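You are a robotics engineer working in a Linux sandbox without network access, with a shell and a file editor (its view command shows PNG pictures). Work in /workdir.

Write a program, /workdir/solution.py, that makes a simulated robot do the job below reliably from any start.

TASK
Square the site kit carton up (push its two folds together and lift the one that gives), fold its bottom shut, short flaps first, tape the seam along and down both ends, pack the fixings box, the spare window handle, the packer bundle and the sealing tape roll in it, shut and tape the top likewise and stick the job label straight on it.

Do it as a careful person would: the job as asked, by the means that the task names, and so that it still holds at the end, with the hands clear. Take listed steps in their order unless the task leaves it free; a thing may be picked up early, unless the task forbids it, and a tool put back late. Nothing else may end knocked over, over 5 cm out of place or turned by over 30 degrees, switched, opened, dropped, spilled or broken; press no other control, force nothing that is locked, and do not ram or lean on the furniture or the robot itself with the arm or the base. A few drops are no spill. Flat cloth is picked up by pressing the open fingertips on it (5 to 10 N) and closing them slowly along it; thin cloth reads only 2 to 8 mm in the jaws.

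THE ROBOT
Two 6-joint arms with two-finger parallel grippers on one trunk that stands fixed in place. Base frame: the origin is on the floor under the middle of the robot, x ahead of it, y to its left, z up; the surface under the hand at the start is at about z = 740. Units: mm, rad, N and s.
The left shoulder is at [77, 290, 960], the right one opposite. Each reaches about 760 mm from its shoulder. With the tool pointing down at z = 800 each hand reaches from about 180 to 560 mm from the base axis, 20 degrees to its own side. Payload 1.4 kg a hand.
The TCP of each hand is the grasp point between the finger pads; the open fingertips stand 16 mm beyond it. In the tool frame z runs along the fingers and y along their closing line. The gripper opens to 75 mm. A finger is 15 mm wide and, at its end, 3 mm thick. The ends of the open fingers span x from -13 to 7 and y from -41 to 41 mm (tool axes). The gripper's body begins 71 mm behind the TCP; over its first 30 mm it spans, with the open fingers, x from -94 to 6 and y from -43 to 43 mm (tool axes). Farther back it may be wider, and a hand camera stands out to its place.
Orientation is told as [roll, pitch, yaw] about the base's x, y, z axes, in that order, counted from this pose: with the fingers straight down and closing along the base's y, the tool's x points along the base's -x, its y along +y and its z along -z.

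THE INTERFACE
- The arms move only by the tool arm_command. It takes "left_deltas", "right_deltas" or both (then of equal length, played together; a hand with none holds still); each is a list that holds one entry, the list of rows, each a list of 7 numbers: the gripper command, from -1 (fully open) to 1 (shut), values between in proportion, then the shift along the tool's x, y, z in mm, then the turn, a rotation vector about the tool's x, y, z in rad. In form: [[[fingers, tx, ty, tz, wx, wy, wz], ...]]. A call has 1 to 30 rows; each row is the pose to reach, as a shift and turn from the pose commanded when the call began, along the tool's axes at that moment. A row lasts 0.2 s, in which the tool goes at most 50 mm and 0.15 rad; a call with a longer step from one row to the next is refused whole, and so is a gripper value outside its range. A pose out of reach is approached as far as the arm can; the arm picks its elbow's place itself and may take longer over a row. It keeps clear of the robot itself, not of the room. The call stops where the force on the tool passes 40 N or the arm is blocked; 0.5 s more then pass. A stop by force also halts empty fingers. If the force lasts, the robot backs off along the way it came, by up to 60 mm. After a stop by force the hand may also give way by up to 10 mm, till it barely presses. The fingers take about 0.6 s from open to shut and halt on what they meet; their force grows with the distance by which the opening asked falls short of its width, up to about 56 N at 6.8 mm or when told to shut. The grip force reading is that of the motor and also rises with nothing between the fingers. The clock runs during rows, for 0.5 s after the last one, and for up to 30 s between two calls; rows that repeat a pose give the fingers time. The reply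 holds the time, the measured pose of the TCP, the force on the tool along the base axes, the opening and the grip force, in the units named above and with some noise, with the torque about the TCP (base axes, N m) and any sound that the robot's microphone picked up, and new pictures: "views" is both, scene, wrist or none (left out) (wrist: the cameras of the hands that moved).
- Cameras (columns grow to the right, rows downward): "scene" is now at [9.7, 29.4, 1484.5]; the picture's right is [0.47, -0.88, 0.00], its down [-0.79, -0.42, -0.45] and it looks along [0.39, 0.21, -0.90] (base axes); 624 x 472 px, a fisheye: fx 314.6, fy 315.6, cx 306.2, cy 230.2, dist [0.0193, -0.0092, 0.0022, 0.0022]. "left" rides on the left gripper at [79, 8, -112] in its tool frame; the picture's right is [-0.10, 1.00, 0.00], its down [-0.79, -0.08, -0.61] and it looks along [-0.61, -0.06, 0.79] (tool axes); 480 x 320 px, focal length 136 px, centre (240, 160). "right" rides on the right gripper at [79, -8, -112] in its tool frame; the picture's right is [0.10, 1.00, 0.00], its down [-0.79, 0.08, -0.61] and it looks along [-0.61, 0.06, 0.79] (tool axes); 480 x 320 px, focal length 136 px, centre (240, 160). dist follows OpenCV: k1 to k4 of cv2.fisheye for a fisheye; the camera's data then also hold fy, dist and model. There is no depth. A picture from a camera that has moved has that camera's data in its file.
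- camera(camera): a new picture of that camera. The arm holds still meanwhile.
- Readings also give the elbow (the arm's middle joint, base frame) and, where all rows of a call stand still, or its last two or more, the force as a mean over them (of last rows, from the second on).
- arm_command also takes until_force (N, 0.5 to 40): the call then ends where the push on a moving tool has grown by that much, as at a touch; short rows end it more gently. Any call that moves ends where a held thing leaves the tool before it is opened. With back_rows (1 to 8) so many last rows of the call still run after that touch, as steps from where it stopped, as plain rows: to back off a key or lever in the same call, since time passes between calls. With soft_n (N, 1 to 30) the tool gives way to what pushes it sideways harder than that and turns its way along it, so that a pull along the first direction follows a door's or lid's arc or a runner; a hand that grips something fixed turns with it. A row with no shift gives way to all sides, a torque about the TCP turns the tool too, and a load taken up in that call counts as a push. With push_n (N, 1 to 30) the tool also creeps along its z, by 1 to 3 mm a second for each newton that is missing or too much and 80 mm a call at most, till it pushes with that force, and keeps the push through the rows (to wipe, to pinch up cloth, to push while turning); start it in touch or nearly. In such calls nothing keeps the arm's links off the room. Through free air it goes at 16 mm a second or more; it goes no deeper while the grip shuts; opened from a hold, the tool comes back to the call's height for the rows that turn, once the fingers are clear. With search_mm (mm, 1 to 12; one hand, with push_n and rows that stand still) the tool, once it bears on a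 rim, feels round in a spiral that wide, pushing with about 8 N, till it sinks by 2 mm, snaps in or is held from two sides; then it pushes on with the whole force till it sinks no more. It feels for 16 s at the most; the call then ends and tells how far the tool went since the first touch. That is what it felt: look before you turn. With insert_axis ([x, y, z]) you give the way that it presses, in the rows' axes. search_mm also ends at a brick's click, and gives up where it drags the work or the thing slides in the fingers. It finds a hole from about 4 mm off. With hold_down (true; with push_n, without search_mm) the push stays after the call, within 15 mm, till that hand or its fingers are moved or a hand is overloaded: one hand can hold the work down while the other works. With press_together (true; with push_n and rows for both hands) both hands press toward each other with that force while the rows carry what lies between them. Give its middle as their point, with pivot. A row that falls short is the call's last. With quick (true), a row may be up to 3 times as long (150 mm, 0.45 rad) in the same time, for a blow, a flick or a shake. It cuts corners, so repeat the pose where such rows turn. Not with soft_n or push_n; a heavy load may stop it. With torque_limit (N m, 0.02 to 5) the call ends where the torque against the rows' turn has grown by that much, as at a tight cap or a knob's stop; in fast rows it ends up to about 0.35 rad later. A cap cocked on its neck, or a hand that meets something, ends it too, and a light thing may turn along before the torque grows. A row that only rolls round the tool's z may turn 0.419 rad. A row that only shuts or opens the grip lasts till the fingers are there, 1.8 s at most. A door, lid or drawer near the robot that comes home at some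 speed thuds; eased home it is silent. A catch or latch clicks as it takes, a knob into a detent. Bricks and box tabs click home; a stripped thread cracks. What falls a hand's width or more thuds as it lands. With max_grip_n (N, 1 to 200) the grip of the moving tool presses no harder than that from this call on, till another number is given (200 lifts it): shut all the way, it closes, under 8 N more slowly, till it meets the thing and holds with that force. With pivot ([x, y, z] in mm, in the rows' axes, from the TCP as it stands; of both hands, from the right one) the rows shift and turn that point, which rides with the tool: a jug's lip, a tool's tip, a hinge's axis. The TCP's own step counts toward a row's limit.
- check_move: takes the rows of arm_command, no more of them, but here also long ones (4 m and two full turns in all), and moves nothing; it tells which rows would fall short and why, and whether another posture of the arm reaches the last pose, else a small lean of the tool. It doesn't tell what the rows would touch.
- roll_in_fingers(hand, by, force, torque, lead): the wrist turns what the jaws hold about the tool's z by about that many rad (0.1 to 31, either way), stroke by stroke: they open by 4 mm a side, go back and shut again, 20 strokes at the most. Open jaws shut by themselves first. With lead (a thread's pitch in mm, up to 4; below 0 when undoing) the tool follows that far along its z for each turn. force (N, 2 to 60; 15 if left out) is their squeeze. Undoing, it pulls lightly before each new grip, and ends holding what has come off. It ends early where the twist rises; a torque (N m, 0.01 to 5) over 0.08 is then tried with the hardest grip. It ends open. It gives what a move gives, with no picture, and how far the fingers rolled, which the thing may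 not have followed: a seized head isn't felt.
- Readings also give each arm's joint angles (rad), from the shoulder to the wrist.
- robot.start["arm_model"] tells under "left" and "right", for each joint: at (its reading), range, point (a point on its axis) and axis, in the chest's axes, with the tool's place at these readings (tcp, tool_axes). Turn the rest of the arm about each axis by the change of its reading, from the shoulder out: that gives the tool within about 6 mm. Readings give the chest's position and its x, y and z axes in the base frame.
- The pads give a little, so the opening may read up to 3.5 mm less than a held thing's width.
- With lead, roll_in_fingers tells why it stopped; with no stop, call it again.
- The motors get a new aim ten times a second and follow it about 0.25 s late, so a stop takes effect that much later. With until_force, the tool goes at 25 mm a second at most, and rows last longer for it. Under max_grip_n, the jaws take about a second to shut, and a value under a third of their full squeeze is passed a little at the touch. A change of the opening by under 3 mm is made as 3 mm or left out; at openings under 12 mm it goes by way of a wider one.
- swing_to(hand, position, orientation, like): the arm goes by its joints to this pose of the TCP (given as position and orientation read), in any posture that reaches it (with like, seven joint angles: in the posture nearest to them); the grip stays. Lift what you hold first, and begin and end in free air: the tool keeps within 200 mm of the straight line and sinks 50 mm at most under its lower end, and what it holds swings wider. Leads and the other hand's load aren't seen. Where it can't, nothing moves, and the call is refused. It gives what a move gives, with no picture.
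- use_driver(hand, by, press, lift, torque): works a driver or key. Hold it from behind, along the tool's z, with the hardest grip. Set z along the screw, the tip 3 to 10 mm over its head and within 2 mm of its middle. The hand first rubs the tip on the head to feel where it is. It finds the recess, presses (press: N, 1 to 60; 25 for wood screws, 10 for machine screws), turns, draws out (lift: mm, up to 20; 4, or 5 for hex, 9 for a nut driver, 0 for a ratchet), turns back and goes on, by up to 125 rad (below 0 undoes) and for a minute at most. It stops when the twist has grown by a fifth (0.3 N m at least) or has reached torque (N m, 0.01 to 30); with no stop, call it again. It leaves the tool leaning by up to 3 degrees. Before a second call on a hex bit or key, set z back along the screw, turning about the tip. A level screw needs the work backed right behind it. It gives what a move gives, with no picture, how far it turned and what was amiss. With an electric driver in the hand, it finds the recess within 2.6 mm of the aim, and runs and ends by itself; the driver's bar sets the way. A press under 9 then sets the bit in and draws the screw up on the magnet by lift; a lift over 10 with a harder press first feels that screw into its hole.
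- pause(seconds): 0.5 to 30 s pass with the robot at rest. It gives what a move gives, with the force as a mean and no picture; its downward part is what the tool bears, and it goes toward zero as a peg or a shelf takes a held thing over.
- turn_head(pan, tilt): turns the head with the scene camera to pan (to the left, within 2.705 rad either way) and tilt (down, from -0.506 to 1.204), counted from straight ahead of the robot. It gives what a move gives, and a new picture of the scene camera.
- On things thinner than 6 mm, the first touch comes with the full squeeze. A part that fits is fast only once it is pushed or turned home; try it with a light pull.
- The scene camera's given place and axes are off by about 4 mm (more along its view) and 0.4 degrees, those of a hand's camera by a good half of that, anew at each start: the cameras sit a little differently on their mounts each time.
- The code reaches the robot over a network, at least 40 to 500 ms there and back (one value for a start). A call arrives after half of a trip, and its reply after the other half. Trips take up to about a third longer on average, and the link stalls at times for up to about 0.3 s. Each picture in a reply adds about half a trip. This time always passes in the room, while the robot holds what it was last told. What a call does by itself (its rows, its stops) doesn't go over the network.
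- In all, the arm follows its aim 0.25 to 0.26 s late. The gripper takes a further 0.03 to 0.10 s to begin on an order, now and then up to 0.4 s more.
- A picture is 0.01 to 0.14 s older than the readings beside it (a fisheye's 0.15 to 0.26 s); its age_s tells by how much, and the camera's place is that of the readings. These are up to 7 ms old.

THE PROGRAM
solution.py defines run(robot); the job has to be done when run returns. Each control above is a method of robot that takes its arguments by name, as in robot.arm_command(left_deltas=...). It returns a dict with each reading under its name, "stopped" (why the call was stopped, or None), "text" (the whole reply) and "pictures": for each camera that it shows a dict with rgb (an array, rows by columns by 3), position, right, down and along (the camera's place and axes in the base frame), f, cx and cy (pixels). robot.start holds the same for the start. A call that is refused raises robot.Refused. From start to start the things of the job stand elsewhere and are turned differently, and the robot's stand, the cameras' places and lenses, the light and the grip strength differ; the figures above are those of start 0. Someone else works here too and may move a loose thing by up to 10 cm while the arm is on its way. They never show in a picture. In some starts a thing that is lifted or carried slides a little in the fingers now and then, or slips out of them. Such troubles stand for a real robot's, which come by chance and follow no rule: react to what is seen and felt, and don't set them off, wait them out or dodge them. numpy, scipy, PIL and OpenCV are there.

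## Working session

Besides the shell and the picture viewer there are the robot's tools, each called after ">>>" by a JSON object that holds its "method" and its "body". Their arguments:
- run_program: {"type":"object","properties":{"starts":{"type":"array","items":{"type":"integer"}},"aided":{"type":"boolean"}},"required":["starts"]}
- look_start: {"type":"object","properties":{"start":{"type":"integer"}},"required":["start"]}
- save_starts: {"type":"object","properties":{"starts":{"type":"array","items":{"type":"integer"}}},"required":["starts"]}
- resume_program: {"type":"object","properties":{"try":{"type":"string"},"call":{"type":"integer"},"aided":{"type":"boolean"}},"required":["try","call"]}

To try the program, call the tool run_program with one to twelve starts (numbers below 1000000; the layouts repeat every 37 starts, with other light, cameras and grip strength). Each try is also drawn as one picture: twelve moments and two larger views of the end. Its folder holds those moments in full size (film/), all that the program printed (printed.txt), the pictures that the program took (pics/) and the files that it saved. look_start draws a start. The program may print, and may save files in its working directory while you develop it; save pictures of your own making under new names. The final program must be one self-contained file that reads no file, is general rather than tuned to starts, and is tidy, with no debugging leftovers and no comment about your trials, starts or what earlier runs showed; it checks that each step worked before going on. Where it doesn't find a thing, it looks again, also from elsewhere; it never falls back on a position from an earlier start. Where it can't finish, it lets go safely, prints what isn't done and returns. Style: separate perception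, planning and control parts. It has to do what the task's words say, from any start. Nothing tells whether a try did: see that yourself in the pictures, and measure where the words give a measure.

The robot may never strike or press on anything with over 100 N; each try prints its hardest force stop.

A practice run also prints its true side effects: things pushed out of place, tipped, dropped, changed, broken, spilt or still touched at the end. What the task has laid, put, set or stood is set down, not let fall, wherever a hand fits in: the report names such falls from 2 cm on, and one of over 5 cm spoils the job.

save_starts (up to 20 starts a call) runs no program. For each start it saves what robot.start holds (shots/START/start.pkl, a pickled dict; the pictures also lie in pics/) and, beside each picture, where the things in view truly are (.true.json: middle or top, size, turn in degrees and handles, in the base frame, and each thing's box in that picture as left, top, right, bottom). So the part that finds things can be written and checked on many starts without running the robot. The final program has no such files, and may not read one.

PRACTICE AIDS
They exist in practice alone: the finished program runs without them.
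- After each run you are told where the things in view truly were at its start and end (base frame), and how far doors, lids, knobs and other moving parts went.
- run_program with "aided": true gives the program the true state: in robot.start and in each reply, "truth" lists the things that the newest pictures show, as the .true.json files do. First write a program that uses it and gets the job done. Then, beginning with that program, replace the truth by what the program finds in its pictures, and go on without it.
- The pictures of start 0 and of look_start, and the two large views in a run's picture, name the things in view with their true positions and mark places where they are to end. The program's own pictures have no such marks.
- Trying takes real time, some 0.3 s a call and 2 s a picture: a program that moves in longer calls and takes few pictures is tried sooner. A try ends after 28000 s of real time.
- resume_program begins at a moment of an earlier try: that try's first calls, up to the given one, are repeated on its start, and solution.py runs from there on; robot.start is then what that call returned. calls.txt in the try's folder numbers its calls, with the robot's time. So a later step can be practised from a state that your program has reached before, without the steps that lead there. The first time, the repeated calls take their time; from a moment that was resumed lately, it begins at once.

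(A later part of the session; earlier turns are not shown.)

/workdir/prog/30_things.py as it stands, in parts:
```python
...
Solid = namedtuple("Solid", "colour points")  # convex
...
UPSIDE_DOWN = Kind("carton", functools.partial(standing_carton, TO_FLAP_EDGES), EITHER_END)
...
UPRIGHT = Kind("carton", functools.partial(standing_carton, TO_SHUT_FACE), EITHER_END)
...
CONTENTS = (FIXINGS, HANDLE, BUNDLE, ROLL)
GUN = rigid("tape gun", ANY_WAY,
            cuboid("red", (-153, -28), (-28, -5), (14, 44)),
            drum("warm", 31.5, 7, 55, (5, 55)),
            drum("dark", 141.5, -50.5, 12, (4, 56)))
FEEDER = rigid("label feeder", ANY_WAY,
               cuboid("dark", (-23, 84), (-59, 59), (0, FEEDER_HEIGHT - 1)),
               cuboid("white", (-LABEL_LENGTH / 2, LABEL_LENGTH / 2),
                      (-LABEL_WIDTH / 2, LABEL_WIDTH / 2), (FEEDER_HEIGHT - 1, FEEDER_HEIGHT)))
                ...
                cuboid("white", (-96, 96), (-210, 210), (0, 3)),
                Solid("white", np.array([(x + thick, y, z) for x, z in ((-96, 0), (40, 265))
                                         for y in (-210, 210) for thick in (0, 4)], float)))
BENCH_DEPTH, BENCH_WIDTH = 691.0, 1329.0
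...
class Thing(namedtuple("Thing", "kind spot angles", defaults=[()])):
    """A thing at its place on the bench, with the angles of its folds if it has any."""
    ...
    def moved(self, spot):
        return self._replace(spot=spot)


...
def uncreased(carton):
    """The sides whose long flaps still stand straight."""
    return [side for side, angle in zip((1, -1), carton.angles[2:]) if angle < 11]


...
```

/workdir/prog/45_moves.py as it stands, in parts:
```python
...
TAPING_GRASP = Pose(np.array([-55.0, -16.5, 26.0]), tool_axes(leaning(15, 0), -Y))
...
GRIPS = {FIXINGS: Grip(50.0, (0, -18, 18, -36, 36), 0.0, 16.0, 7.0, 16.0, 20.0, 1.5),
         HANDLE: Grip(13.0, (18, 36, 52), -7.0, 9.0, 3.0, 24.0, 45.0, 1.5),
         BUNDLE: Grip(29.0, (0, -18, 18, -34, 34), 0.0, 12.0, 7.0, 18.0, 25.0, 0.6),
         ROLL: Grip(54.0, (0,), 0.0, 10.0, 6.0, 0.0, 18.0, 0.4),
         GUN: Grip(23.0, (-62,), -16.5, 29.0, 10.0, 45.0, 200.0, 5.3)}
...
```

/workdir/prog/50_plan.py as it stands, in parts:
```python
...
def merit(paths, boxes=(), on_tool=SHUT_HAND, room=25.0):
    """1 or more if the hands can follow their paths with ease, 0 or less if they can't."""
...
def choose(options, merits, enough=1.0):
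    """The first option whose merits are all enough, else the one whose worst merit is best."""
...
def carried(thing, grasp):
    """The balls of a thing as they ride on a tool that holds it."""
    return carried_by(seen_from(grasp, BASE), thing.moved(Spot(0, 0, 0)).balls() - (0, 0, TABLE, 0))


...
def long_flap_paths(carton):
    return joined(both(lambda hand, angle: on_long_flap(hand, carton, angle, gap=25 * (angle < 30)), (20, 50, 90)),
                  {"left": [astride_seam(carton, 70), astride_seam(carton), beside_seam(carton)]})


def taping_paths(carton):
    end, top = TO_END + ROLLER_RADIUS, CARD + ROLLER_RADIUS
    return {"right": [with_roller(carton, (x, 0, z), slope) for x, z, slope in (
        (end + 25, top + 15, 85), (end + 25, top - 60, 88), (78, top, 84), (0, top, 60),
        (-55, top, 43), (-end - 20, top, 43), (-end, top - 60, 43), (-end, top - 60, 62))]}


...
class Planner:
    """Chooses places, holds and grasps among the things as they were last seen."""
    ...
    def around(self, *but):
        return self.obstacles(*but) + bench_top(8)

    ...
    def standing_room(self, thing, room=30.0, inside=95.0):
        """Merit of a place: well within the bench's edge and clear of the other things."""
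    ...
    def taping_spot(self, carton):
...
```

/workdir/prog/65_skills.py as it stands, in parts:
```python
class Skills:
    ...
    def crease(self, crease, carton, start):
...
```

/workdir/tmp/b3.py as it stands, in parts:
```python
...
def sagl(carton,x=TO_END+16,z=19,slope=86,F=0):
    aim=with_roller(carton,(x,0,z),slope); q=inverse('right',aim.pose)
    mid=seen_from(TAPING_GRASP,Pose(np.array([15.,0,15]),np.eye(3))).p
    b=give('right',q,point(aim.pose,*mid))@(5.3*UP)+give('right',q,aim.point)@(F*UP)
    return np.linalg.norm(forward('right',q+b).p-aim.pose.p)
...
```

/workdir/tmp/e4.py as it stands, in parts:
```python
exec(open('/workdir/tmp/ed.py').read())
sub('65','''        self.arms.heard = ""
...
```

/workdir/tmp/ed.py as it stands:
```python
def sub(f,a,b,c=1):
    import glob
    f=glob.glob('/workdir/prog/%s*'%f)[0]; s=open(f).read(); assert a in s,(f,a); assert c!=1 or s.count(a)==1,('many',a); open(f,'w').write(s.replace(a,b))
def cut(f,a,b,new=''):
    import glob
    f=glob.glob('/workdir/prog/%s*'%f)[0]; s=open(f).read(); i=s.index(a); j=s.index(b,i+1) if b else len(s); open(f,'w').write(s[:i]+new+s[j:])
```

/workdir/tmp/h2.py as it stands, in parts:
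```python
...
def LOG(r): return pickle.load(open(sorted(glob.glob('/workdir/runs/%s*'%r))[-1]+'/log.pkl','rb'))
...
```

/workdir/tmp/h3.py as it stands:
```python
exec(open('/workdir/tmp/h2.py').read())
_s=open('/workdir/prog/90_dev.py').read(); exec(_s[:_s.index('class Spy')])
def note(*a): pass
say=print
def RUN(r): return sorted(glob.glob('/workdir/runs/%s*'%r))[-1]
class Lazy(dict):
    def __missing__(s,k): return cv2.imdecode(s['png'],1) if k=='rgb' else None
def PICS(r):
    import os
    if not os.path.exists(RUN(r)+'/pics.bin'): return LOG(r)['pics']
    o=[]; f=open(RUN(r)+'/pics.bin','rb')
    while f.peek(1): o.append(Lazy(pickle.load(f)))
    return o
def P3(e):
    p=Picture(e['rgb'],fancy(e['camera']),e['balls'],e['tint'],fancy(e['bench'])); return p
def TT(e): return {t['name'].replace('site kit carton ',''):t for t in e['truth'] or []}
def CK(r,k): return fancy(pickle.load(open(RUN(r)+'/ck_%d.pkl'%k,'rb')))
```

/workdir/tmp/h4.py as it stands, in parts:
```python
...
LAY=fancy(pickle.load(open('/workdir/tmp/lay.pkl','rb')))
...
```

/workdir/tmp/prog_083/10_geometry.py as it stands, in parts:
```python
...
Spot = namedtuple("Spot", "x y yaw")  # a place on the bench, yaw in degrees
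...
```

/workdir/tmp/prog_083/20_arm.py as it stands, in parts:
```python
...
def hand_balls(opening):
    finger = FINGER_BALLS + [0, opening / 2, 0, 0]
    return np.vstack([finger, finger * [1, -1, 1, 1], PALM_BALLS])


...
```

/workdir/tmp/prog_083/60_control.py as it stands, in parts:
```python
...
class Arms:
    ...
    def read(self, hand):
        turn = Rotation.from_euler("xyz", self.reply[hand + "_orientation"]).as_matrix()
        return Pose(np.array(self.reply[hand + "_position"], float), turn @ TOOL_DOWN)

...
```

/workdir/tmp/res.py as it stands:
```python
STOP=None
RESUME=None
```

View /workdir/tmp/m.png

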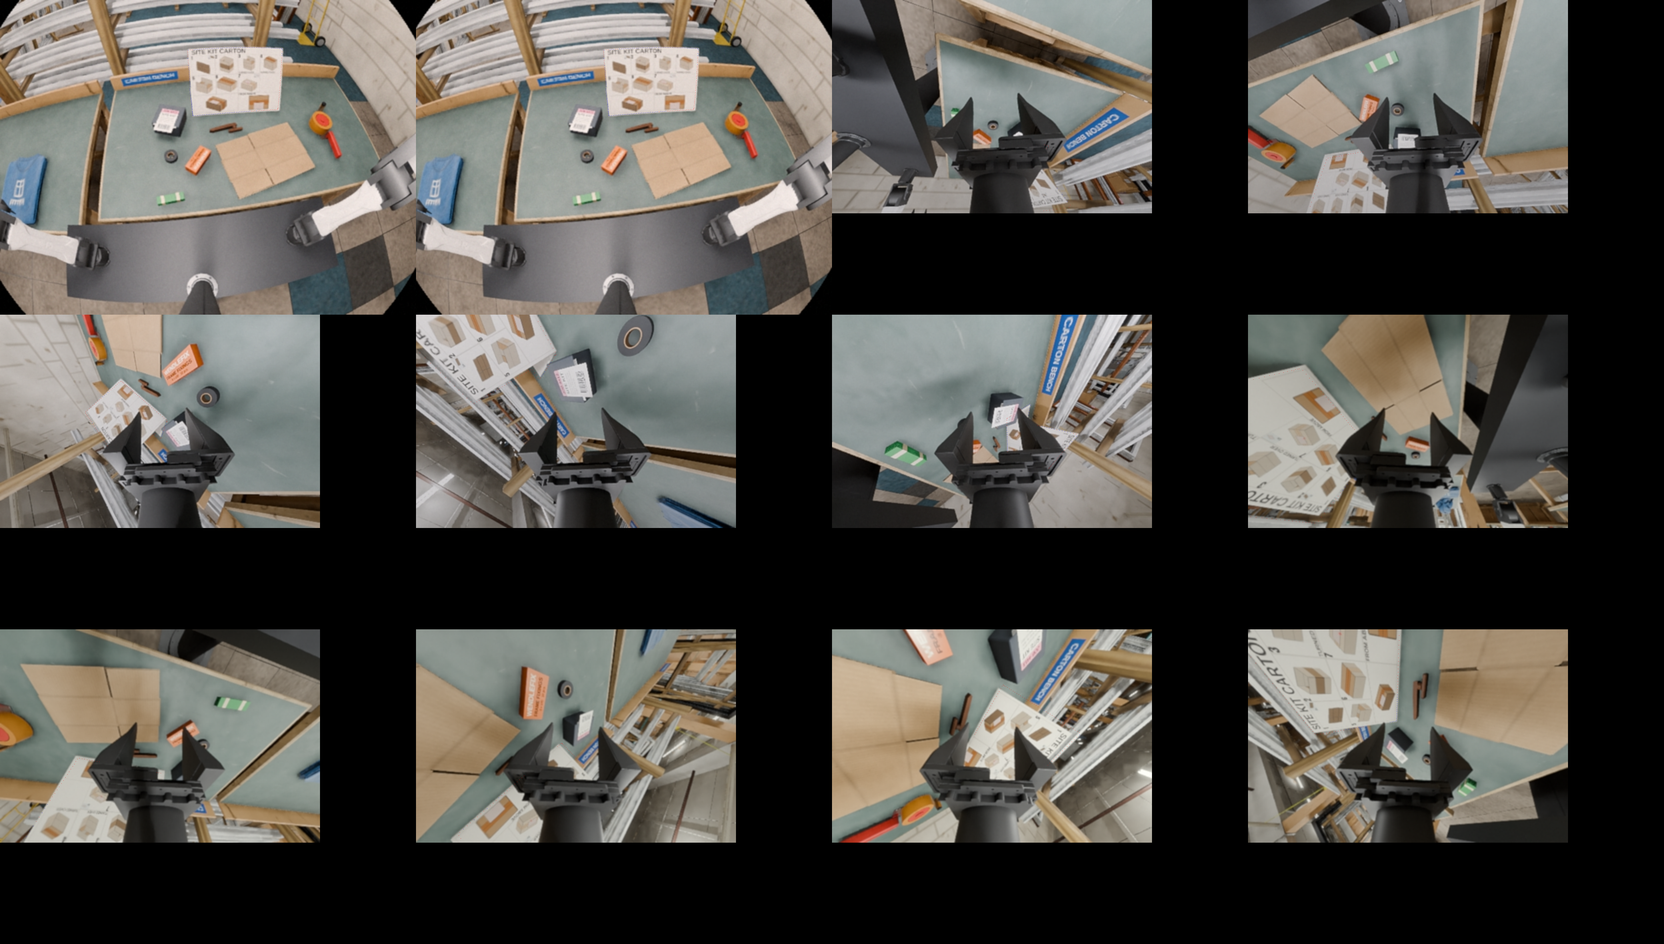

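```bash
cd /workdir; cp -r prog tmp/prog_084; cat > tmp/t3.py <<'E'
exec(open('/workdir/tmp/b3.py').read().split("if __name__")[0])
exec(open('/workdir/tmp/h4.py').read())
def one(n):
    L=LAY[n]; T={k:v for k,v in L['things'].items() if v.kind not in CONTENTS and v.kind is not GUN}; P=Planner(L['bench'],T); o='%2d fr%3.0f leaf %4.0f,%4.0f feed %4.0f,%4.0f'%(n,P.front,*T['leaflet'].spot[:2],*T[FEEDER.name].spot[:2])
    for kind in (UPSIDE_DOWN,UPRIGHT):
        c=Thing(kind,Spot(300,-300,-60),(85,85,0,0)); s=P.taping_spot(c); c=c.moved(s)
        gun = np.vstack([carried(Thing(GUN, c.spot), TAPING_GRASP), hand_balls(GRIPS[GUN].width)])
        o+=' | %3.0f,%4.0f,%3.0f m %.1f sag %.0f'%(*s,merit(taping_paths(c), P.around("carton", GUN.name), gun, 18),sagl(c))
    return o
from multiprocessing import Pool
with Pool(2) as p:
    for o in p.imap(one,range(37)): print(o)
E
time OMP_NUM_THREADS=1 python3 tmp/t3.py > tmp/t3_old.out
python3 - <<'E'
exec(open('/workdir/tmp/ed.py').read())
sub('30','''                Solid("white", np.array([(x + thick, y, z) for x, z in ((-96, 0), (40, 265))
                                         for y in (-210, 210) for thick in (0, 4)], float)))''','''                *(Solid("white", np.array([(0.513 * z - 96 + thick, y, z) for z in heights
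                                           for y in (-210, 210) for thick in (0, 4)]))
                  for heights in itertools.pairwise((0, 45, 95, 160, 265))))''')
E
python3 --version; OMP_NUM_THREADS=1 python3 tmp/t3.py > tmp/t3_new.out; paste tmp/t3_old.out <(cut -d'|' -f2- tmp/t3_new.out)
```

```text
Python 3.13.15
 0 fr259 leaf  836, -54 feed  600, 109 | 420, -40,-19 m 1.5 sag 44 | 435, -40,-19 m 1.5 sag 45	 420, -40,-19 m 1.5 sag 44 | 435, -40,-19 m 1.5 sag 45
 1 fr207 leaf  733,-158 feed  602, 171 | 375,-160,-24 m 0.8 sag 33 | 405, -60,-30 m 0.3 sag 46	 420, -40,-19 m 1.5 sag 44 | 420, -80,-19 m 0.7 sag 41
 2 fr258 leaf  824,-340 feed  633,  48 | 420, -40,-19 m 1.5 sag 44 | 435, -60,-19 m 1.2 sag 44	 420, -40,-19 m 1.5 sag 44 | 435, -60,-19 m 1.2 sag 44
 3 fr313 leaf  879, -85 feed  707, 185 | 418, -40,-19 m 1.4 sag 44 | 433, -40,-19 m 1.4 sag 45	 418, -40,-19 m 1.4 sag 44 | 433, -40,-19 m 1.4 sag 45
 4 fr257 leaf  823,-169 feed  600, 111 | 420, -40,-19 m 1.5 sag 44 | 435, -40,-19 m 1.5 sag 45	 420, -40,-19 m 1.5 sag 44 | 435, -40,-19 m 1.5 sag 45
 5 fr222 leaf  750,-249 feed  581,  73 | 390,-120,-24 m 1.3 sag 37 | 420, -20,-30 m 0.5 sag 50	 420, -60,-19 m 1.8 sag 42 | 435, -60,-19 m 1.2 sag 44
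 6 fr308 leaf  850,-149 feed  594, 171 | 413, -40,-19 m 1.1 sag 43 | 428, -40,-19 m 1.1 sag 45	 413, -40,-19 m 1.1 sag 43 | 428, -40,-19 m 1.1 sag 45
 7 fr314 leaf  865,-271 feed  659,  27 | 419, -40,-19 m 1.4 sag 44 | 434, -40,-19 m 1.4 sag 45	 419, -40,-19 m 1.4 sag 44 | 434, -40,-19 m 1.4 sag 45
 8 fr265 leaf  824,-376 feed  553, -69 | 360,-160,-19 m 0.5 sag 32 | 420, 120,-19 m 0.8 sag 60	 360,-160,-19 m 0.5 sag 32 | 420, 120,-19 m 0.8 sag 60
 9 fr263 leaf  828,-232 feed  556,  97 | 420, -40,-19 m 1.5 sag 44 | 435, -40,-24 m 1.2 sag 47	 420, -40,-19 m 1.5 sag 44 | 435, -40,-24 m 1.2 sag 47
10 fr313 leaf  878,-198 feed  698, 167 | 417, -40,-19 m 1.3 sag 44 | 432, -40,-19 m 1.3 sag 45	 417, -40,-19 m 1.3 sag 44 | 432, -40,-19 m 1.3 sag 45
11 fr363 leaf  953,-289 feed  729,  16 | 422,-100,-19 m 1.9 sag 39 | 452, -40,-19 m 1.8 sag 46	 422,-100,-19 m 1.9 sag 39 | 452, -40,-19 m 1.8 sag 46
12 fr265 leaf  861,-272 feed  617, -18 | 390,-100,-14 m 1.0 sag 36 | 420, 120,-19 m 0.8 sag 60	 390,-100,-14 m 1.0 sag 36 | 420, 120,-19 m 0.8 sag 60
13 fr367 leaf  932,-148 feed  727, 244 | 426,  20,-24 m 1.1 sag 51 | 456, -40,-19 m 1.8 sag 47	 426,  20,-24 m 1.1 sag 51 | 456, -40,-19 m 1.8 sag 47
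14 fr209 leaf  774,-259 feed  563,  73 | 405, -60,-19 m 1.1 sag 41 | 420, -60,-24 m 0.6 sag 44	 420, -60,-19 m 1.8 sag 42 | 435, -60,-24 m 1.2 sag 45
15 fr367 leaf  932,-256 feed  720,  67 | 426,   0,-24 m 1.3 sag 50 | 456, -40,-19 m 1.8 sag 47	 426,   0,-24 m 1.3 sag 50 | 456, -40,-19 m 1.8 sag 47
16 fr264 leaf  845,-179 feed  619, 101 | 420, -40,-19 m 1.5 sag 44 | 435, -40,-19 m 1.5 sag 45	 420, -40,-19 m 1.5 sag 44 | 435, -40,-19 m 1.5 sag 45
17 fr368 leaf  935,-196 feed  715, 135 | 428,   0,-24 m 1.4 sag 50 | 458, -40,-19 m 1.8 sag 47	 428,   0,-24 m 1.4 sag 50 | 458, -40,-19 m 1.8 sag 47
18 fr259 leaf  825,-214 feed  627,  83 | 420, -40,-19 m 1.5 sag 44 | 435, -40,-19 m 1.5 sag 45	 420, -40,-19 m 1.5 sag 44 | 435, -40,-19 m 1.5 sag 45
19 fr212 leaf  778,-178 feed  583, 152 | 420, -40,-24 m 1.3 sag 46 | 420,  20,-24 m 0.6 sag 52	 420, -40,-19 m 1.5 sag 44 | 435, -40,-19 m 1.5 sag 45
20 fr218 leaf  784,-201 feed  560, 130 | 420, -40,-19 m 1.2 sag 44 | 420, -40,-19 m 0.8 sag 45	 420, -40,-19 m 1.5 sag 44 | 435, -40,-19 m 1.5 sag 45
21 fr215 leaf  805,-121 feed  570, 188 | 420, -40,-19 m 1.5 sag 44 | 435, -40,-19 m 1.5 sag 45	 420, -40,-19 m 1.5 sag 44 | 435, -40,-19 m 1.5 sag 45
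22 fr309 leaf  915,-376 feed  673, -56 | 413, -40,-19 m 1.1 sag 43 | 428, -40,-19 m 1.1 sag 45	 413, -40,-19 m 1.1 sag 43 | 428, -40,-19 m 1.1 sag 45
23 fr260 leaf  825,-287 feed  617,  25 | 420, -80,-19 m 2.2 sag 40 | 420, -80,-19 m 0.7 sag 41	 420, -80,-19 m 2.2 sag 40 | 420, -80,-19 m 0.7 sag 41
24 fr267 leaf  832,-229 feed  635,  47 | 420, -40,-19 m 1.5 sag 44 | 435, -60,-19 m 1.2 sag 44	 420, -40,-19 m 1.5 sag 44 | 435, -60,-19 m 1.2 sag 44
25 fr260 leaf  826,-275 feed  610,  30 | 420, -80,-19 m 2.2 sag 40 | 420, -80,-19 m 0.7 sag 41	 420, -80,-19 m 2.2 sag 40 | 420, -80,-19 m 0.7 sag 41
26 fr212 leaf  758,-303 feed  580,  52 | 405,-100,-24 m 1.3 sag 39 | 405, -80,-19 m 0.3 sag 40	 420, -80,-19 m 2.2 sag 40 | 435, -80,-19 m 0.8 sag 42
27 fr258 leaf  827,-354 feed  610, -20 | 390,-100,-14 m 1.0 sag 36 | 420, 120,-19 m 0.8 sag 60	 390,-100,-14 m 1.0 sag 36 | 420, 120,-19 m 0.8 sag 60
28 fr261 leaf  826,-261 feed  580,  21 | 405,-100,-24 m 1.3 sag 39 | 420,-100,-24 m 0.6 sag 41	 405,-100,-24 m 1.3 sag 39 | 420,-100,-24 m 0.6 sag 41
29 fr268 leaf  847,-117 feed  601, -63 | 375,-120,-14 m 1.3 sag 34 | 435, 100,-19 m 1.5 sag 58	 375,-120,-14 m 1.3 sag 34 | 435, 100,-19 m 1.5 sag 58
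30 fr311 leaf  876,-142 feed  690, 172 | 415, -40,-19 m 1.2 sag 44 | 430, -40,-19 m 1.2 sag 45	 415, -40,-19 m 1.2 sag 44 | 430, -40,-19 m 1.2 sag 45
31 fr220 leaf  827,-186 feed  553,  17 | 405,-120,-19 m 1.7 sag 37 | 420,-100,-24 m 0.6 sag 41	 405,-120,-19 m 1.7 sag 37 | 420,-100,-24 m 0.6 sag 41
32 fr315 leaf  884,-348 feed  663, -17 | 419, -40,-19 m 1.4 sag 44 | 434, -40,-19 m 1.4 sag 45	 419, -40,-19 m 1.4 sag 44 | 434, -40,-19 m 1.4 sag 45
33 fr365 leaf  935,-363 feed  687,  87 | 424,  20,-24 m 1.0 sag 51 | 454, -40,-19 m 1.8 sag 46	 424,  20,-24 m 1.0 sag 51 | 454, -40,-19 m 1.8 sag 46
34 fr317 leaf  891,-161 feed  620,  54 | 422, -60,-19 m 1.9 sag 42 | 437, -60,-24 m 1.3 sag 45	 422, -60,-19 m 1.9 sag 42 | 437, -60,-24 m 1.3 sag 45
35 fr210 leaf  787,-281 feed  599,  43 | 405, -60,-19 m 1.1 sag 41 | 420, -80,-19 m 0.7 sag 41	 405, -60,-19 m 1.1 sag 41 | 420, -80,-19 m 0.7 sag 41
36 fr315 leaf  748,-181 feed  702, 170 | 389,-120,-24 m 1.3 sag 37 | 419, 120,-14 m 1.0 sag 58	 419, -40,-19 m 1.4 sag 44 | 434, -60,-24 m 1.2 sag 45
real	0m52.731s
user	1m35.238s
sys	0m0.094s
```

```bash
cd /workdir; cat > tmp/t4.py <<'E'
exec(open('/workdir/tmp/h3.py').read())
for r in ('084_start415','084_start419','084_start436'):
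    C=LOG(r)['calls']; idx=[i for i,c in enumerate(C) if c['name']=='arm_command' and any(s.startswith('over_the_far') for s in c['stack']) and not any(s.startswith('over_the_far') for s in C[i-1]['stack'])]
    i=idx[1]; print(r,idx)
    for k in range(i-9,i+6):
        c=C[k]
        if c['name']!='arm_command' or 'right_deltas' not in c['kw']: continue
        told=np.array(C[k+1]['told']['right'][2][0]); t0=np.array(c['told']['right'][2][0]); p=np.array(c['reply']['right_position'])
        print(k,c['stack'][-4:-1],'cmd',(told-t0).round(),'lag',(told-p).round(),'%.0f'%np.linalg.norm(told-p),'F',np.array(c['reply']['right_force']),c['reply']['stopped'] or '')
E
python3 tmp/t4.py 2>&1 | cut -c1-230
```

```text
084_start415 [346, 485, 843, 925, 1056]
Traceback (most recent call last):
  File "/workdir/tmp/t4.py", line 7, in <module>
    if c['name']!='arm_command' or 'right_deltas' not in c['kw']: continue
                                                         ~^^^^^^
KeyError: 'kw'
```

```bash
cd /workdir; cat prog/90_dev.py prog/95_exp.py; cat build.sh
```

```text
import pickle, traceback, time
np.set_printoptions(precision=1, suppress=True, linewidth=170)
ALLKINDS={k:v for k,v in list(globals().items()) if isinstance(v,Kind)}
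def plain(x):
    if isinstance(x,Kind): return ('#kind',[k for k,v in ALLKINDS.items() if v is x][0])
    if isinstance(x,tuple) and hasattr(x,'_fields'): return ('#nt',type(x).__name__,[plain(v) for v in x])
    if isinstance(x,Camera): return ('#cam',plain(x.pose),x.focal,x.centre,x.distortion)
    if isinstance(x,dict): return {k:plain(v) for k,v in x.items() if k not in ('pictures','robot','arms','eyes','skills','arm_model','text')}
    if isinstance(x,(list,tuple)): return type(x)(plain(v) for v in x)
    return x
def fancy(x):
    if isinstance(x,tuple) and len(x) and isinstance(x[0],str) and x[0][:1]=='#':
        if x[0]=='#kind': return ALLKINDS[x[1]]
        if x[0]=='#cam': return Camera(fancy(x[1]),*x[2:])
        return globals()[x[1]](*[fancy(v) for v in x[2]])
    if isinstance(x,dict): return {k:fancy(v) for k,v in x.items()}
    if isinstance(x,(list,tuple)): return type(x)(fancy(v) for v in x)
    return x
class Spy:
    def __init__(s,robot): s.r=robot; s.start=robot.start; s.Refused=robot.Refused; s.n=0; s.T={}; s.calls=[]; s.pics=[]; s.notes=[]; s.job=None; s.raw=None
    def __getattr__(s,name):
        def call(**k):
            r=getattr(s.r,name)(**k); s.n+=1; s.raw=r
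            for t in r.get('truth') or []: s.T[t['name'].replace('site kit carton ','')]=t
            if 'left_position' in r:
                import sys; f=sys._getframe(1); st=[]
                while f: st.append('%s:%d'%(f.f_code.co_name,f.f_lineno)); f=f.f_back
                s.calls.append(dict(told=s.job and plain(dict(s.job.arms.told)),n=s.n,name=name,stack=st[:8],reply=plain({a:b for a,b in r.items() if a!='truth'})))
            return r
        return call
SPY=None
def note(*a):
    SPY.notes.append('#%d '%SPY.n+' '.join('%.2f'%x if isinstance(x,float) else str(x) for x in a))
def say(*a): note(*a); print(SPY.notes[-1])
_take=Eyes.take
def take(self,name):
    p,g=_take(self,name); j=SPY.job
    flush()
    SPY.pics.append(dict(n=SPY.n,cam=name,png=cv2.imencode('.png',np.asarray(SPY.raw['pictures'][name]['rgb'],np.uint8),[cv2.IMWRITE_PNG_COMPRESSION,1])[1],picture=p,given=plain(g),things=plain(j.things),bench=plain(j.bench),truth=SPY.raw.get('truth'),step=SPY.step,q={h:self.arms.joints(h) for h in SIDE},read=plain({h:self.arms.read(h) for h in SIDE}),cal=plain(self.arms.calibration)))
    return p,g
Eyes.take=take
def state(job): return plain(dict(job=vars(job),A=vars(job.arms),E=vars(job.eyes),n=SPY.n,T=SPY.T))
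def flush():
    while SPY.pics:
        e=SPY.pics.pop()
        with open('pics.bin','ab') as f: pickle.dump(dict(e,picture=None,camera=plain(e['picture'].camera),balls=e['picture'].arms,tint=e['picture'].tint),f)
def dump():
    flush(); pickle.dump(dict(calls=SPY.calls,notes=SPY.notes),open('log.pkl','wb')); open('notes.txt','w').write('\n'.join(SPY.notes)+'\n')
def run(robot):
    global SPY
    SPY=Spy(robot); job=SPY.job=Job(SPY); at=None; SPY.step=''
    if RESUME:
        d=fancy(pickle.loads(RESUME)); vars(job).update(d['job']); vars(job.arms).update(d['A']); vars(job.eyes).update(d['E']); SPY.n=d['n']; SPY.T=d['T']; at=d['at']; job.eyes.bench=job.bench
    try:
        for k,(name,step) in enumerate(dev_steps(job)):
            if at is not None and k<=at: continue
            SPY.step=name; t0=time.process_time(); job.attempt(step,TRIES); note('== %d %s'%(k,name),'cpu',time.process_time()-t0,'clock',job.arms.reply['clock'])
            try: pickle.dump(dict(state(job),at=k),open('ck_%d.pkl'%k,'wb'))
            except Exception as e: say('no checkpoint',repr(e))
            if STOP is not None and k>=STOP: break
        say('ended after',k,name)
    except Exception as e:
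        say('FAILED in',k,name,repr(e)); note(traceback.format_exc()); print(traceback.format_exc().splitlines()[-3])
    finally: dump()
TRIES=3
def dev_steps(job): return job.steps()
_follow=Skills.follow
def follow(self,paths,step=6.0,stay=0):
    n=max(len(p) for p in paths.values())
    if SPY.step not in FILM or n<7 or n>15: return _follow(self,paths,step,stay)
    for k in range(0,n,2):
        m=_follow(self,{h:p[min(k,len(p)-1):k+2] for h,p in paths.items()},step,stay if k>=n-2 else 0)
        SPY.job.eyes.take('scene')
    return m
Skills.follow=follow
FILM=[]
_go=Taping.go
def go(self,*a,**k):
    r=_go(self,*a,**k)
    SPY.k=SPY.k+1 if 'k' in vars(SPY) else 1
    if SNAP and SPY.k%SNAP==0: SPY.job.eyes.take('scene')
    return r
Taping.go=go
SNAP=6

_bend=Skills.bend_flaps
def bend(self,on_flap,*a):
    f=self.follow; k=[0]
    def fo(*a,**kw):
        r=f(*a,**kw); k[0]+=1
        if BSNAP and k[0]%BSNAP==0: SPY.job.eyes.take('scene')
        return r
    self.follow=fo
    try: return _bend(self,on_flap,*a)
    finally: del self.follow
Skills.bend_flaps=bend
BSNAP=3
#!/bin/sh
# build.sh final | build.sh dev [STOP [RUN CK]]
if [ "$1" = final ]; then cat prog/[0-8]*.py > solution.py; exit; fi
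python3 - "$@" <<'P' > tmp/res.py
import sys,glob,pickle
print('STOP=%s'%(sys.argv[2] if len(sys.argv)>2 else None))
if len(sys.argv)>4:
    r=sorted(glob.glob('runs/%s*'%sys.argv[3]))[-1]; b=open(r+'/ck_%s.pkl'%sys.argv[4],'rb').read()
    print('RESUME=%r'%b); print(r,'call',pickle.loads(b)['n'],file=sys.stderr)
else: print('RESUME=None')
P
cat prog/[0-9]*.py tmp/res.py > solution.py; python3 -m py_compile solution.py
```

```bash
cd /workdir; sed -i "s/ or 'right_deltas' not in c\['kw'\]//; s/c\['stack'\]\[-4:-1\]/c['stack'][3:5]/" tmp/t4.py; python3 tmp/t4.py 2>&1 | cut -c1-200; sed -i 's/idx\[1\]/idx[2] if r[-3:]=="415" else idx[1]/' tmp/t4.py;  python3 tmp/t4.py 2>&1 | head -16 | cut -c1-200
```

```text
084_start415 [346, 485, 843, 925, 1056]
476 ['go:2463', 'go:3124'] cmd [-17.   8.  -8.] lag [-28.  18.  10.] 35 F [ 4.  -3.1 -2.8] 
477 ['go:2463', 'go:3124'] cmd [-17.   7.  -5.] lag [-46.  24.  10.] 53 F [ 7.  -2.7 -3. ] 
478 ['go:2463', 'go:3124'] cmd [-1. -1. 11.] lag [-45.  23.  17.] 54 F [ 5.2  0.  -6.6] 
479 ['go:2463', 'go:3124'] cmd [-1. -0. 15.] lag [-46.  23.  17.] 54 F [ 5.1  0.1 -4.7] 
480 ['go:2463', 'go:3124'] cmd [-1. -0.  9.] lag [-46.  22.  17.] 54 F [ 6.4 -0.3 -5.9] 
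481 ['go:2463', 'go:3124'] cmd [-0. -0.  8.] lag [-44.  23.  14.] 52 F [ 4.2  0.1 -5.7] 
482 ['go:2463', 'go:3124'] cmd [0. 1. 3.] lag [-45.  25.  17.] 54 F [ 4.8 -0.9 -5.9] 
483 ['go:2463', 'go:3124'] cmd [ 27. -10.   5.] lag [-21.  15.  18.] 32 F [ 3.8 -0.8 -4.3] 
484 ['go:2463', 'go:3124'] cmd [21. -9.  7.] lag [-0.  6. 26.] 26 F [-1.2 -0.1 -5.1] 
485 ['go:2463', 'go:3124'] cmd [-4.  2. 25.] lag [-3.  6. 33.] 33 F [ 1.5 -0.1 -4.8] 
486 ['go:2463', 'go:3124'] cmd [-26.   8.   3.] lag [-3.  5. 27.] 27 F [ 0.2 -0.6 -3.1] 
487 ['go:2463', 'go:3124'] cmd [-2. -1. -2.] lag [-4.  4. 25.] 26 F [ 2.8 -2.3 -2.7] 
488 ['go:2463', 'go:3124'] cmd [-1. -1. -1.] lag [-4.  3. 25.] 26 F [ 2.5 -0.9 -2.2] 
489 ['go:2463', 'go:3124'] cmd [  1.  -2. -14.] lag [-2.  2. 14.] 14 F [ 1.6  0.  -2. ] 
490 ['go:2463', 'go:3124'] cmd [  1.  -2. -10.] lag [-1. -0.  4.] 5 F [ 2.4 -0.9  0.5] 
084_start419 [372, 714]
705 ['go:2463', 'go:3124'] cmd [-22.   8. -14.] lag [-31.  20.  22.] 43 F [ 1.7 -2.8 -5.9] 
706 ['go:2463', 'go:3124'] cmd [-23.   6. -13.] lag [-52.  26.   9.] 59 F [ 4.9 -2.7 -4.2] 
707 ['go:2463', 'go:3124'] cmd [-0.  1.  9.] lag [-53.  26.  14.] 61 F [ 4.1 -3.2 -5.3] 
708 ['go:2463', 'go:3124'] cmd [-0.  0. 13.] lag [-54.  27.  20.] 63 F [ 4.8 -3.5 -5.6] 
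709 ['go:2463', 'go:3124'] cmd [-0.  0. 12.] lag [-55.  27.  25.] 66 F [ 5.6 -1.6 -6. ] 
710 ['go:2463', 'go:3124'] cmd [-0.  1. 12.] lag [-56.  27.  27.] 68 F [ 6.1 -3.2 -6.8] 
711 ['go:2463', 'go:3124'] cmd [-0.  0.  8.] lag [-57.  27.  29.] 69 F [ 6.6 -2.5 -6.6] 
712 ['go:2463', 'go:3124'] cmd [ 37. -11.  19.] lag [-22.  16.  45.] 53 F [ 2.3 -1.7 -5.5] 
713 ['go:2463', 'go:3124'] cmd [ 26. -10.  16.] lag [ 1.  6. 58.] 58 F [ 0.  -0.8 -5.2] 
714 ['go:2463', 'go:3124'] cmd [-3. -1. 24.] lag [ 1.  4. 62.] 63 F [ 0.2  0.8 -6. ] 
715 ['go:2463', 'go:3124'] cmd [-24.   7.   2.] lag [ 2.  4. 55.] 56 F [ 3.9  1.4 -2.6] 
716 ['go:2463', 'go:3124'] cmd [ 0. -1. -4.] lag [ 3.  3. 55.] 56 F [ 5.   1.6 -2.6] 
717 ['go:2463', 'go:3124'] cmd [ 1. -1. -1.] lag [ 3.  3. 54.] 54 F [ 6.4  3.4 -1.5] 
718 ['go:2463', 'go:3124'] cmd [ 0. -1. -2.] lag [ 3.  3. 55.] 55 F [ 3.5  1.6 -3.6] 
719 ['go:2463', 'go:3124'] cmd [ -2.  -1. -24.] lag [ 2.  2. 35.] 35 F [ 2.4  1.4 -2.3] 
084_start436 [296, 643]
634 ['go:2463', 'go:3124'] cmd [-22.   8. -17.] lag [-31.  20.  17.] 40 F [ 4.8 -0.5 -1.9] 
635 ['go:2463', 'go:3124'] cmd [-22.   6. -15.] lag [-51.  25.   3.] 57 F [ 7.8 -0.9 -2.6] 
636 ['go:2463', 'go:3124'] cmd [-1. -1.  8.] lag [-52.  24.  10.] 58 F [ 5.8 -1.8 -4.9] 
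637 ['go:2463', 'go:3124'] cmd [-1. -1. 14.] lag [-53.  23.  21.] 62 F [ 6.8 -1.8 -5.1] 
638 ['go:2463', 'go:3124'] cmd [-1. -0. 15.] lag [-54.  24.  25.] 64 F [ 6.6 -1.3 -6.1] 
639 ['go:2463', 'go:3124'] cmd [-0.  1. 13.] lag [-55.  25.  26.] 66 F [ 7.2 -1.7 -6. ] 
640 ['go:2463', 'go:3124'] cmd [-0.  1.  8.] lag [-55.  25.  27.] 67 F [ 6.7 -1.3 -6.1] 
641 ['go:2463', 'go:3124'] cmd [ 34. -11.  20.] lag [-22.  16.  41.] 49 F [ 2.7 -1.3 -5.6] 
642 ['go:2463', 'go:3124'] cmd [25. -9. 15.] lag [ 1.  7. 54.] 54 F [ 0.8 -0.3 -5.2] 
643 ['go:2463', 'go:3124'] cmd [-3.  1. 22.] lag [-0.  5. 63.] 63 F [ 0.1 -0.8 -5.3] 
644 ['go:2463', 'go:3124'] cmd [-24.   8.   4.] lag [ 1.  5. 55.] 55 F [ 4.2  1.6 -2.6] 
645 ['go:2463', 'go:3124'] cmd [ 2. -0. -4.] lag [ 2.  4. 50.] 50 F [ 3.4  0.8 -3.1] 
646 ['go:2463', 'go:3124'] cmd [ 0. -1. -4.] lag [ 3.  3. 52.] 53 F [ 4.9  3.  -2.5] 
647 ['go:2463', 'go:3124'] cmd [ -1.  -1. -24.] lag [ 2.  3. 33.] 33 F [ 2.6  0.1 -2.5] 
648 ['go:2463', 'go:3124'] cmd [ -2.  -3. -20.] lag [ 0.  1. 13.] 13 F [ 1.5  0.9 -0.9] 
084_start415 [346, 485, 843, 925, 1056]
834 ['go:2463', 'go:3124'] cmd [-21.   9. -15.] lag [-32.  20.  21.] 44 F [ 3.5 -2.  -4.9] 
835 ['go:2463', 'go:3124'] cmd [-22.   6. -14.] lag [-53.  26.   8.] 59 F [ 4.1 -2.8 -5. ] 
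836 ['go:2463', 'go:3124'] cmd [-1. -1.  9.] lag [-53.  25.  15.] 61 F [ 6.7 -2.2 -6. ] 
837 ['go:2463', 'go:3124'] cmd [-1. -0. 14.] lag [-55.  25.  24.] 65 F [ 8.2 -1.7 -6.1] 
838 ['go:2463', 'go:3124'] cmd [-1.  1. 15.] lag [-56.  25.  27.] 67 F [ 6.3 -1.6 -6.2] 
839 ['go:2463', 'go:3124'] cmd [-0.  1. 12.] lag [-57.  26.  29.] 69 F [ 7.  -2.3 -6.6] 
840 ['go:2463', 'go:3124'] cmd [-0.  1.  8.] lag [-58.  26.  29.] 70 F [ 8.7 -1.1 -5.4] 
841 ['go:2463', 'go:3124'] cmd [ 34. -10.  21.] lag [-25.  18.  45.] 54 F [ 2.1 -1.1 -6. ] 
842 ['go:2463', 'go:3124'] cmd [25. -9. 16.] lag [-2.  7. 57.] 58 F [ 0.8  0.4 -4.5] 
843 ['go:2463', 'go:3124'] cmd [ -1.  -9. -51.] lag [0. 0. 0.] 0 F [ 0.1 -0.6 -1.4] stopped in row 5 (right hand): the arm was blocked; the commanded pose is now the measured one
844 ['withdraw:2771', 'attempt:3020'] cmd [ 4.  4. 58.] lag [ 3.  2. 47.] 47 F [-0.1  0.1 -4.8] 
846 ['withdraw:2785', 'attempt:3020'] cmd [0. 0. 0.] lag [ 3.  1. 47.] 47 F [ 0.8 -0.2 -5.1] 
847 ['withdraw:2785', 'attempt:3020'] cmd [-16. -40.  38.] lag [ 0. -5. 40.] 41 F [ 4.3  2.  -3.5] 
084_start419 [372, 714]
705 ['go:2463', 'go:3124'] cmd [-22.   8. -14.] lag [-31.  20.  22.] 43 F [ 1.7 -2.8 -5.9] 
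```

```bash
cd /workdir; cat > tmp/t5.py <<'E'
exec(open('/workdir/tmp/b3.py').read().split("if __name__")[0])
exec(open('/workdir/tmp/h4.py').read())
def one(n):
    L=LAY[n]; T={k:v for k,v in L['things'].items() if v.kind not in CONTENTS and v.kind is not GUN}; P=Planner(L['bench'],T); o=[]
    c=Thing(UPRIGHT,Spot(300,-300,-60),(85,85,0,0))
    gun = np.vstack([carried(Thing(GUN, c.spot), TAPING_GRASP), hand_balls(GRIPS[GUN].width)])
    def merits(carton):
        yield P.standing_room(carton, inside=80.0)
        yield merit(taping_paths(carton), P.around("carton", GUN.name), gun, 18)
        yield merit(long_flap_paths(carton), P.around("carton"))
        yield from (P.crease(carton, side).merit for side in uncreased(carton))
    for s in itertools.product(range(375,480,15),range(-240,161,20),(2,-6,-14,-22,-30,-38,-46)):
        t=c.moved(Spot(*s)); m=choose([t],merits,9).merit
        if m>0.25: o.append((round(sagl(t)),round(m,1),s))
    o.sort(); best=0; r=[]
    for e in o:
        if e[1]>best: best=e[1]; r.append(e)
    return n,[(a,float(b),s) for a,b,s in r]
from multiprocessing import Pool
with Pool(2) as p:
    for o in p.imap(one,(8,12,27,29)): print(o)
E
OMP_NUM_THREADS=1 python3 tmp/t5.py
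```

```text
(8, [(35, 0.3, (375, -160, -30)), (53, 0.7, (405, 100, -6)), (58, 1.0, (420, 120, -14)), (63, 1.1, (435, 140, -22))])
(12, [(35, 0.3, (375, -160, -30)), (40, 0.5, (405, -60, -14)), (49, 0.6, (405, 60, -6)), (51, 0.9, (405, 80, -6)), (56, 1.0, (420, 100, -14)), (63, 1.1, (435, 140, -22))])
(27, [(35, 0.3, (375, -160, -30)), (40, 0.5, (405, -60, -14)), (49, 0.6, (405, 60, -6)), (51, 0.9, (405, 80, -6)), (58, 1.0, (420, 120, -14)), (63, 1.1, (435, 140, -22))])
(29, [(35, 0.3, (375, -160, -30)), (42, 0.4, (405, -40, -14)), (47, 0.7, (405, 40, -6)), (49, 0.9, (405, 60, -6)), (56, 1.0, (420, 100, -14)), (57, 1.2, (435, 100, -14)), (61, 1.3, (435, 120, -22))])
```

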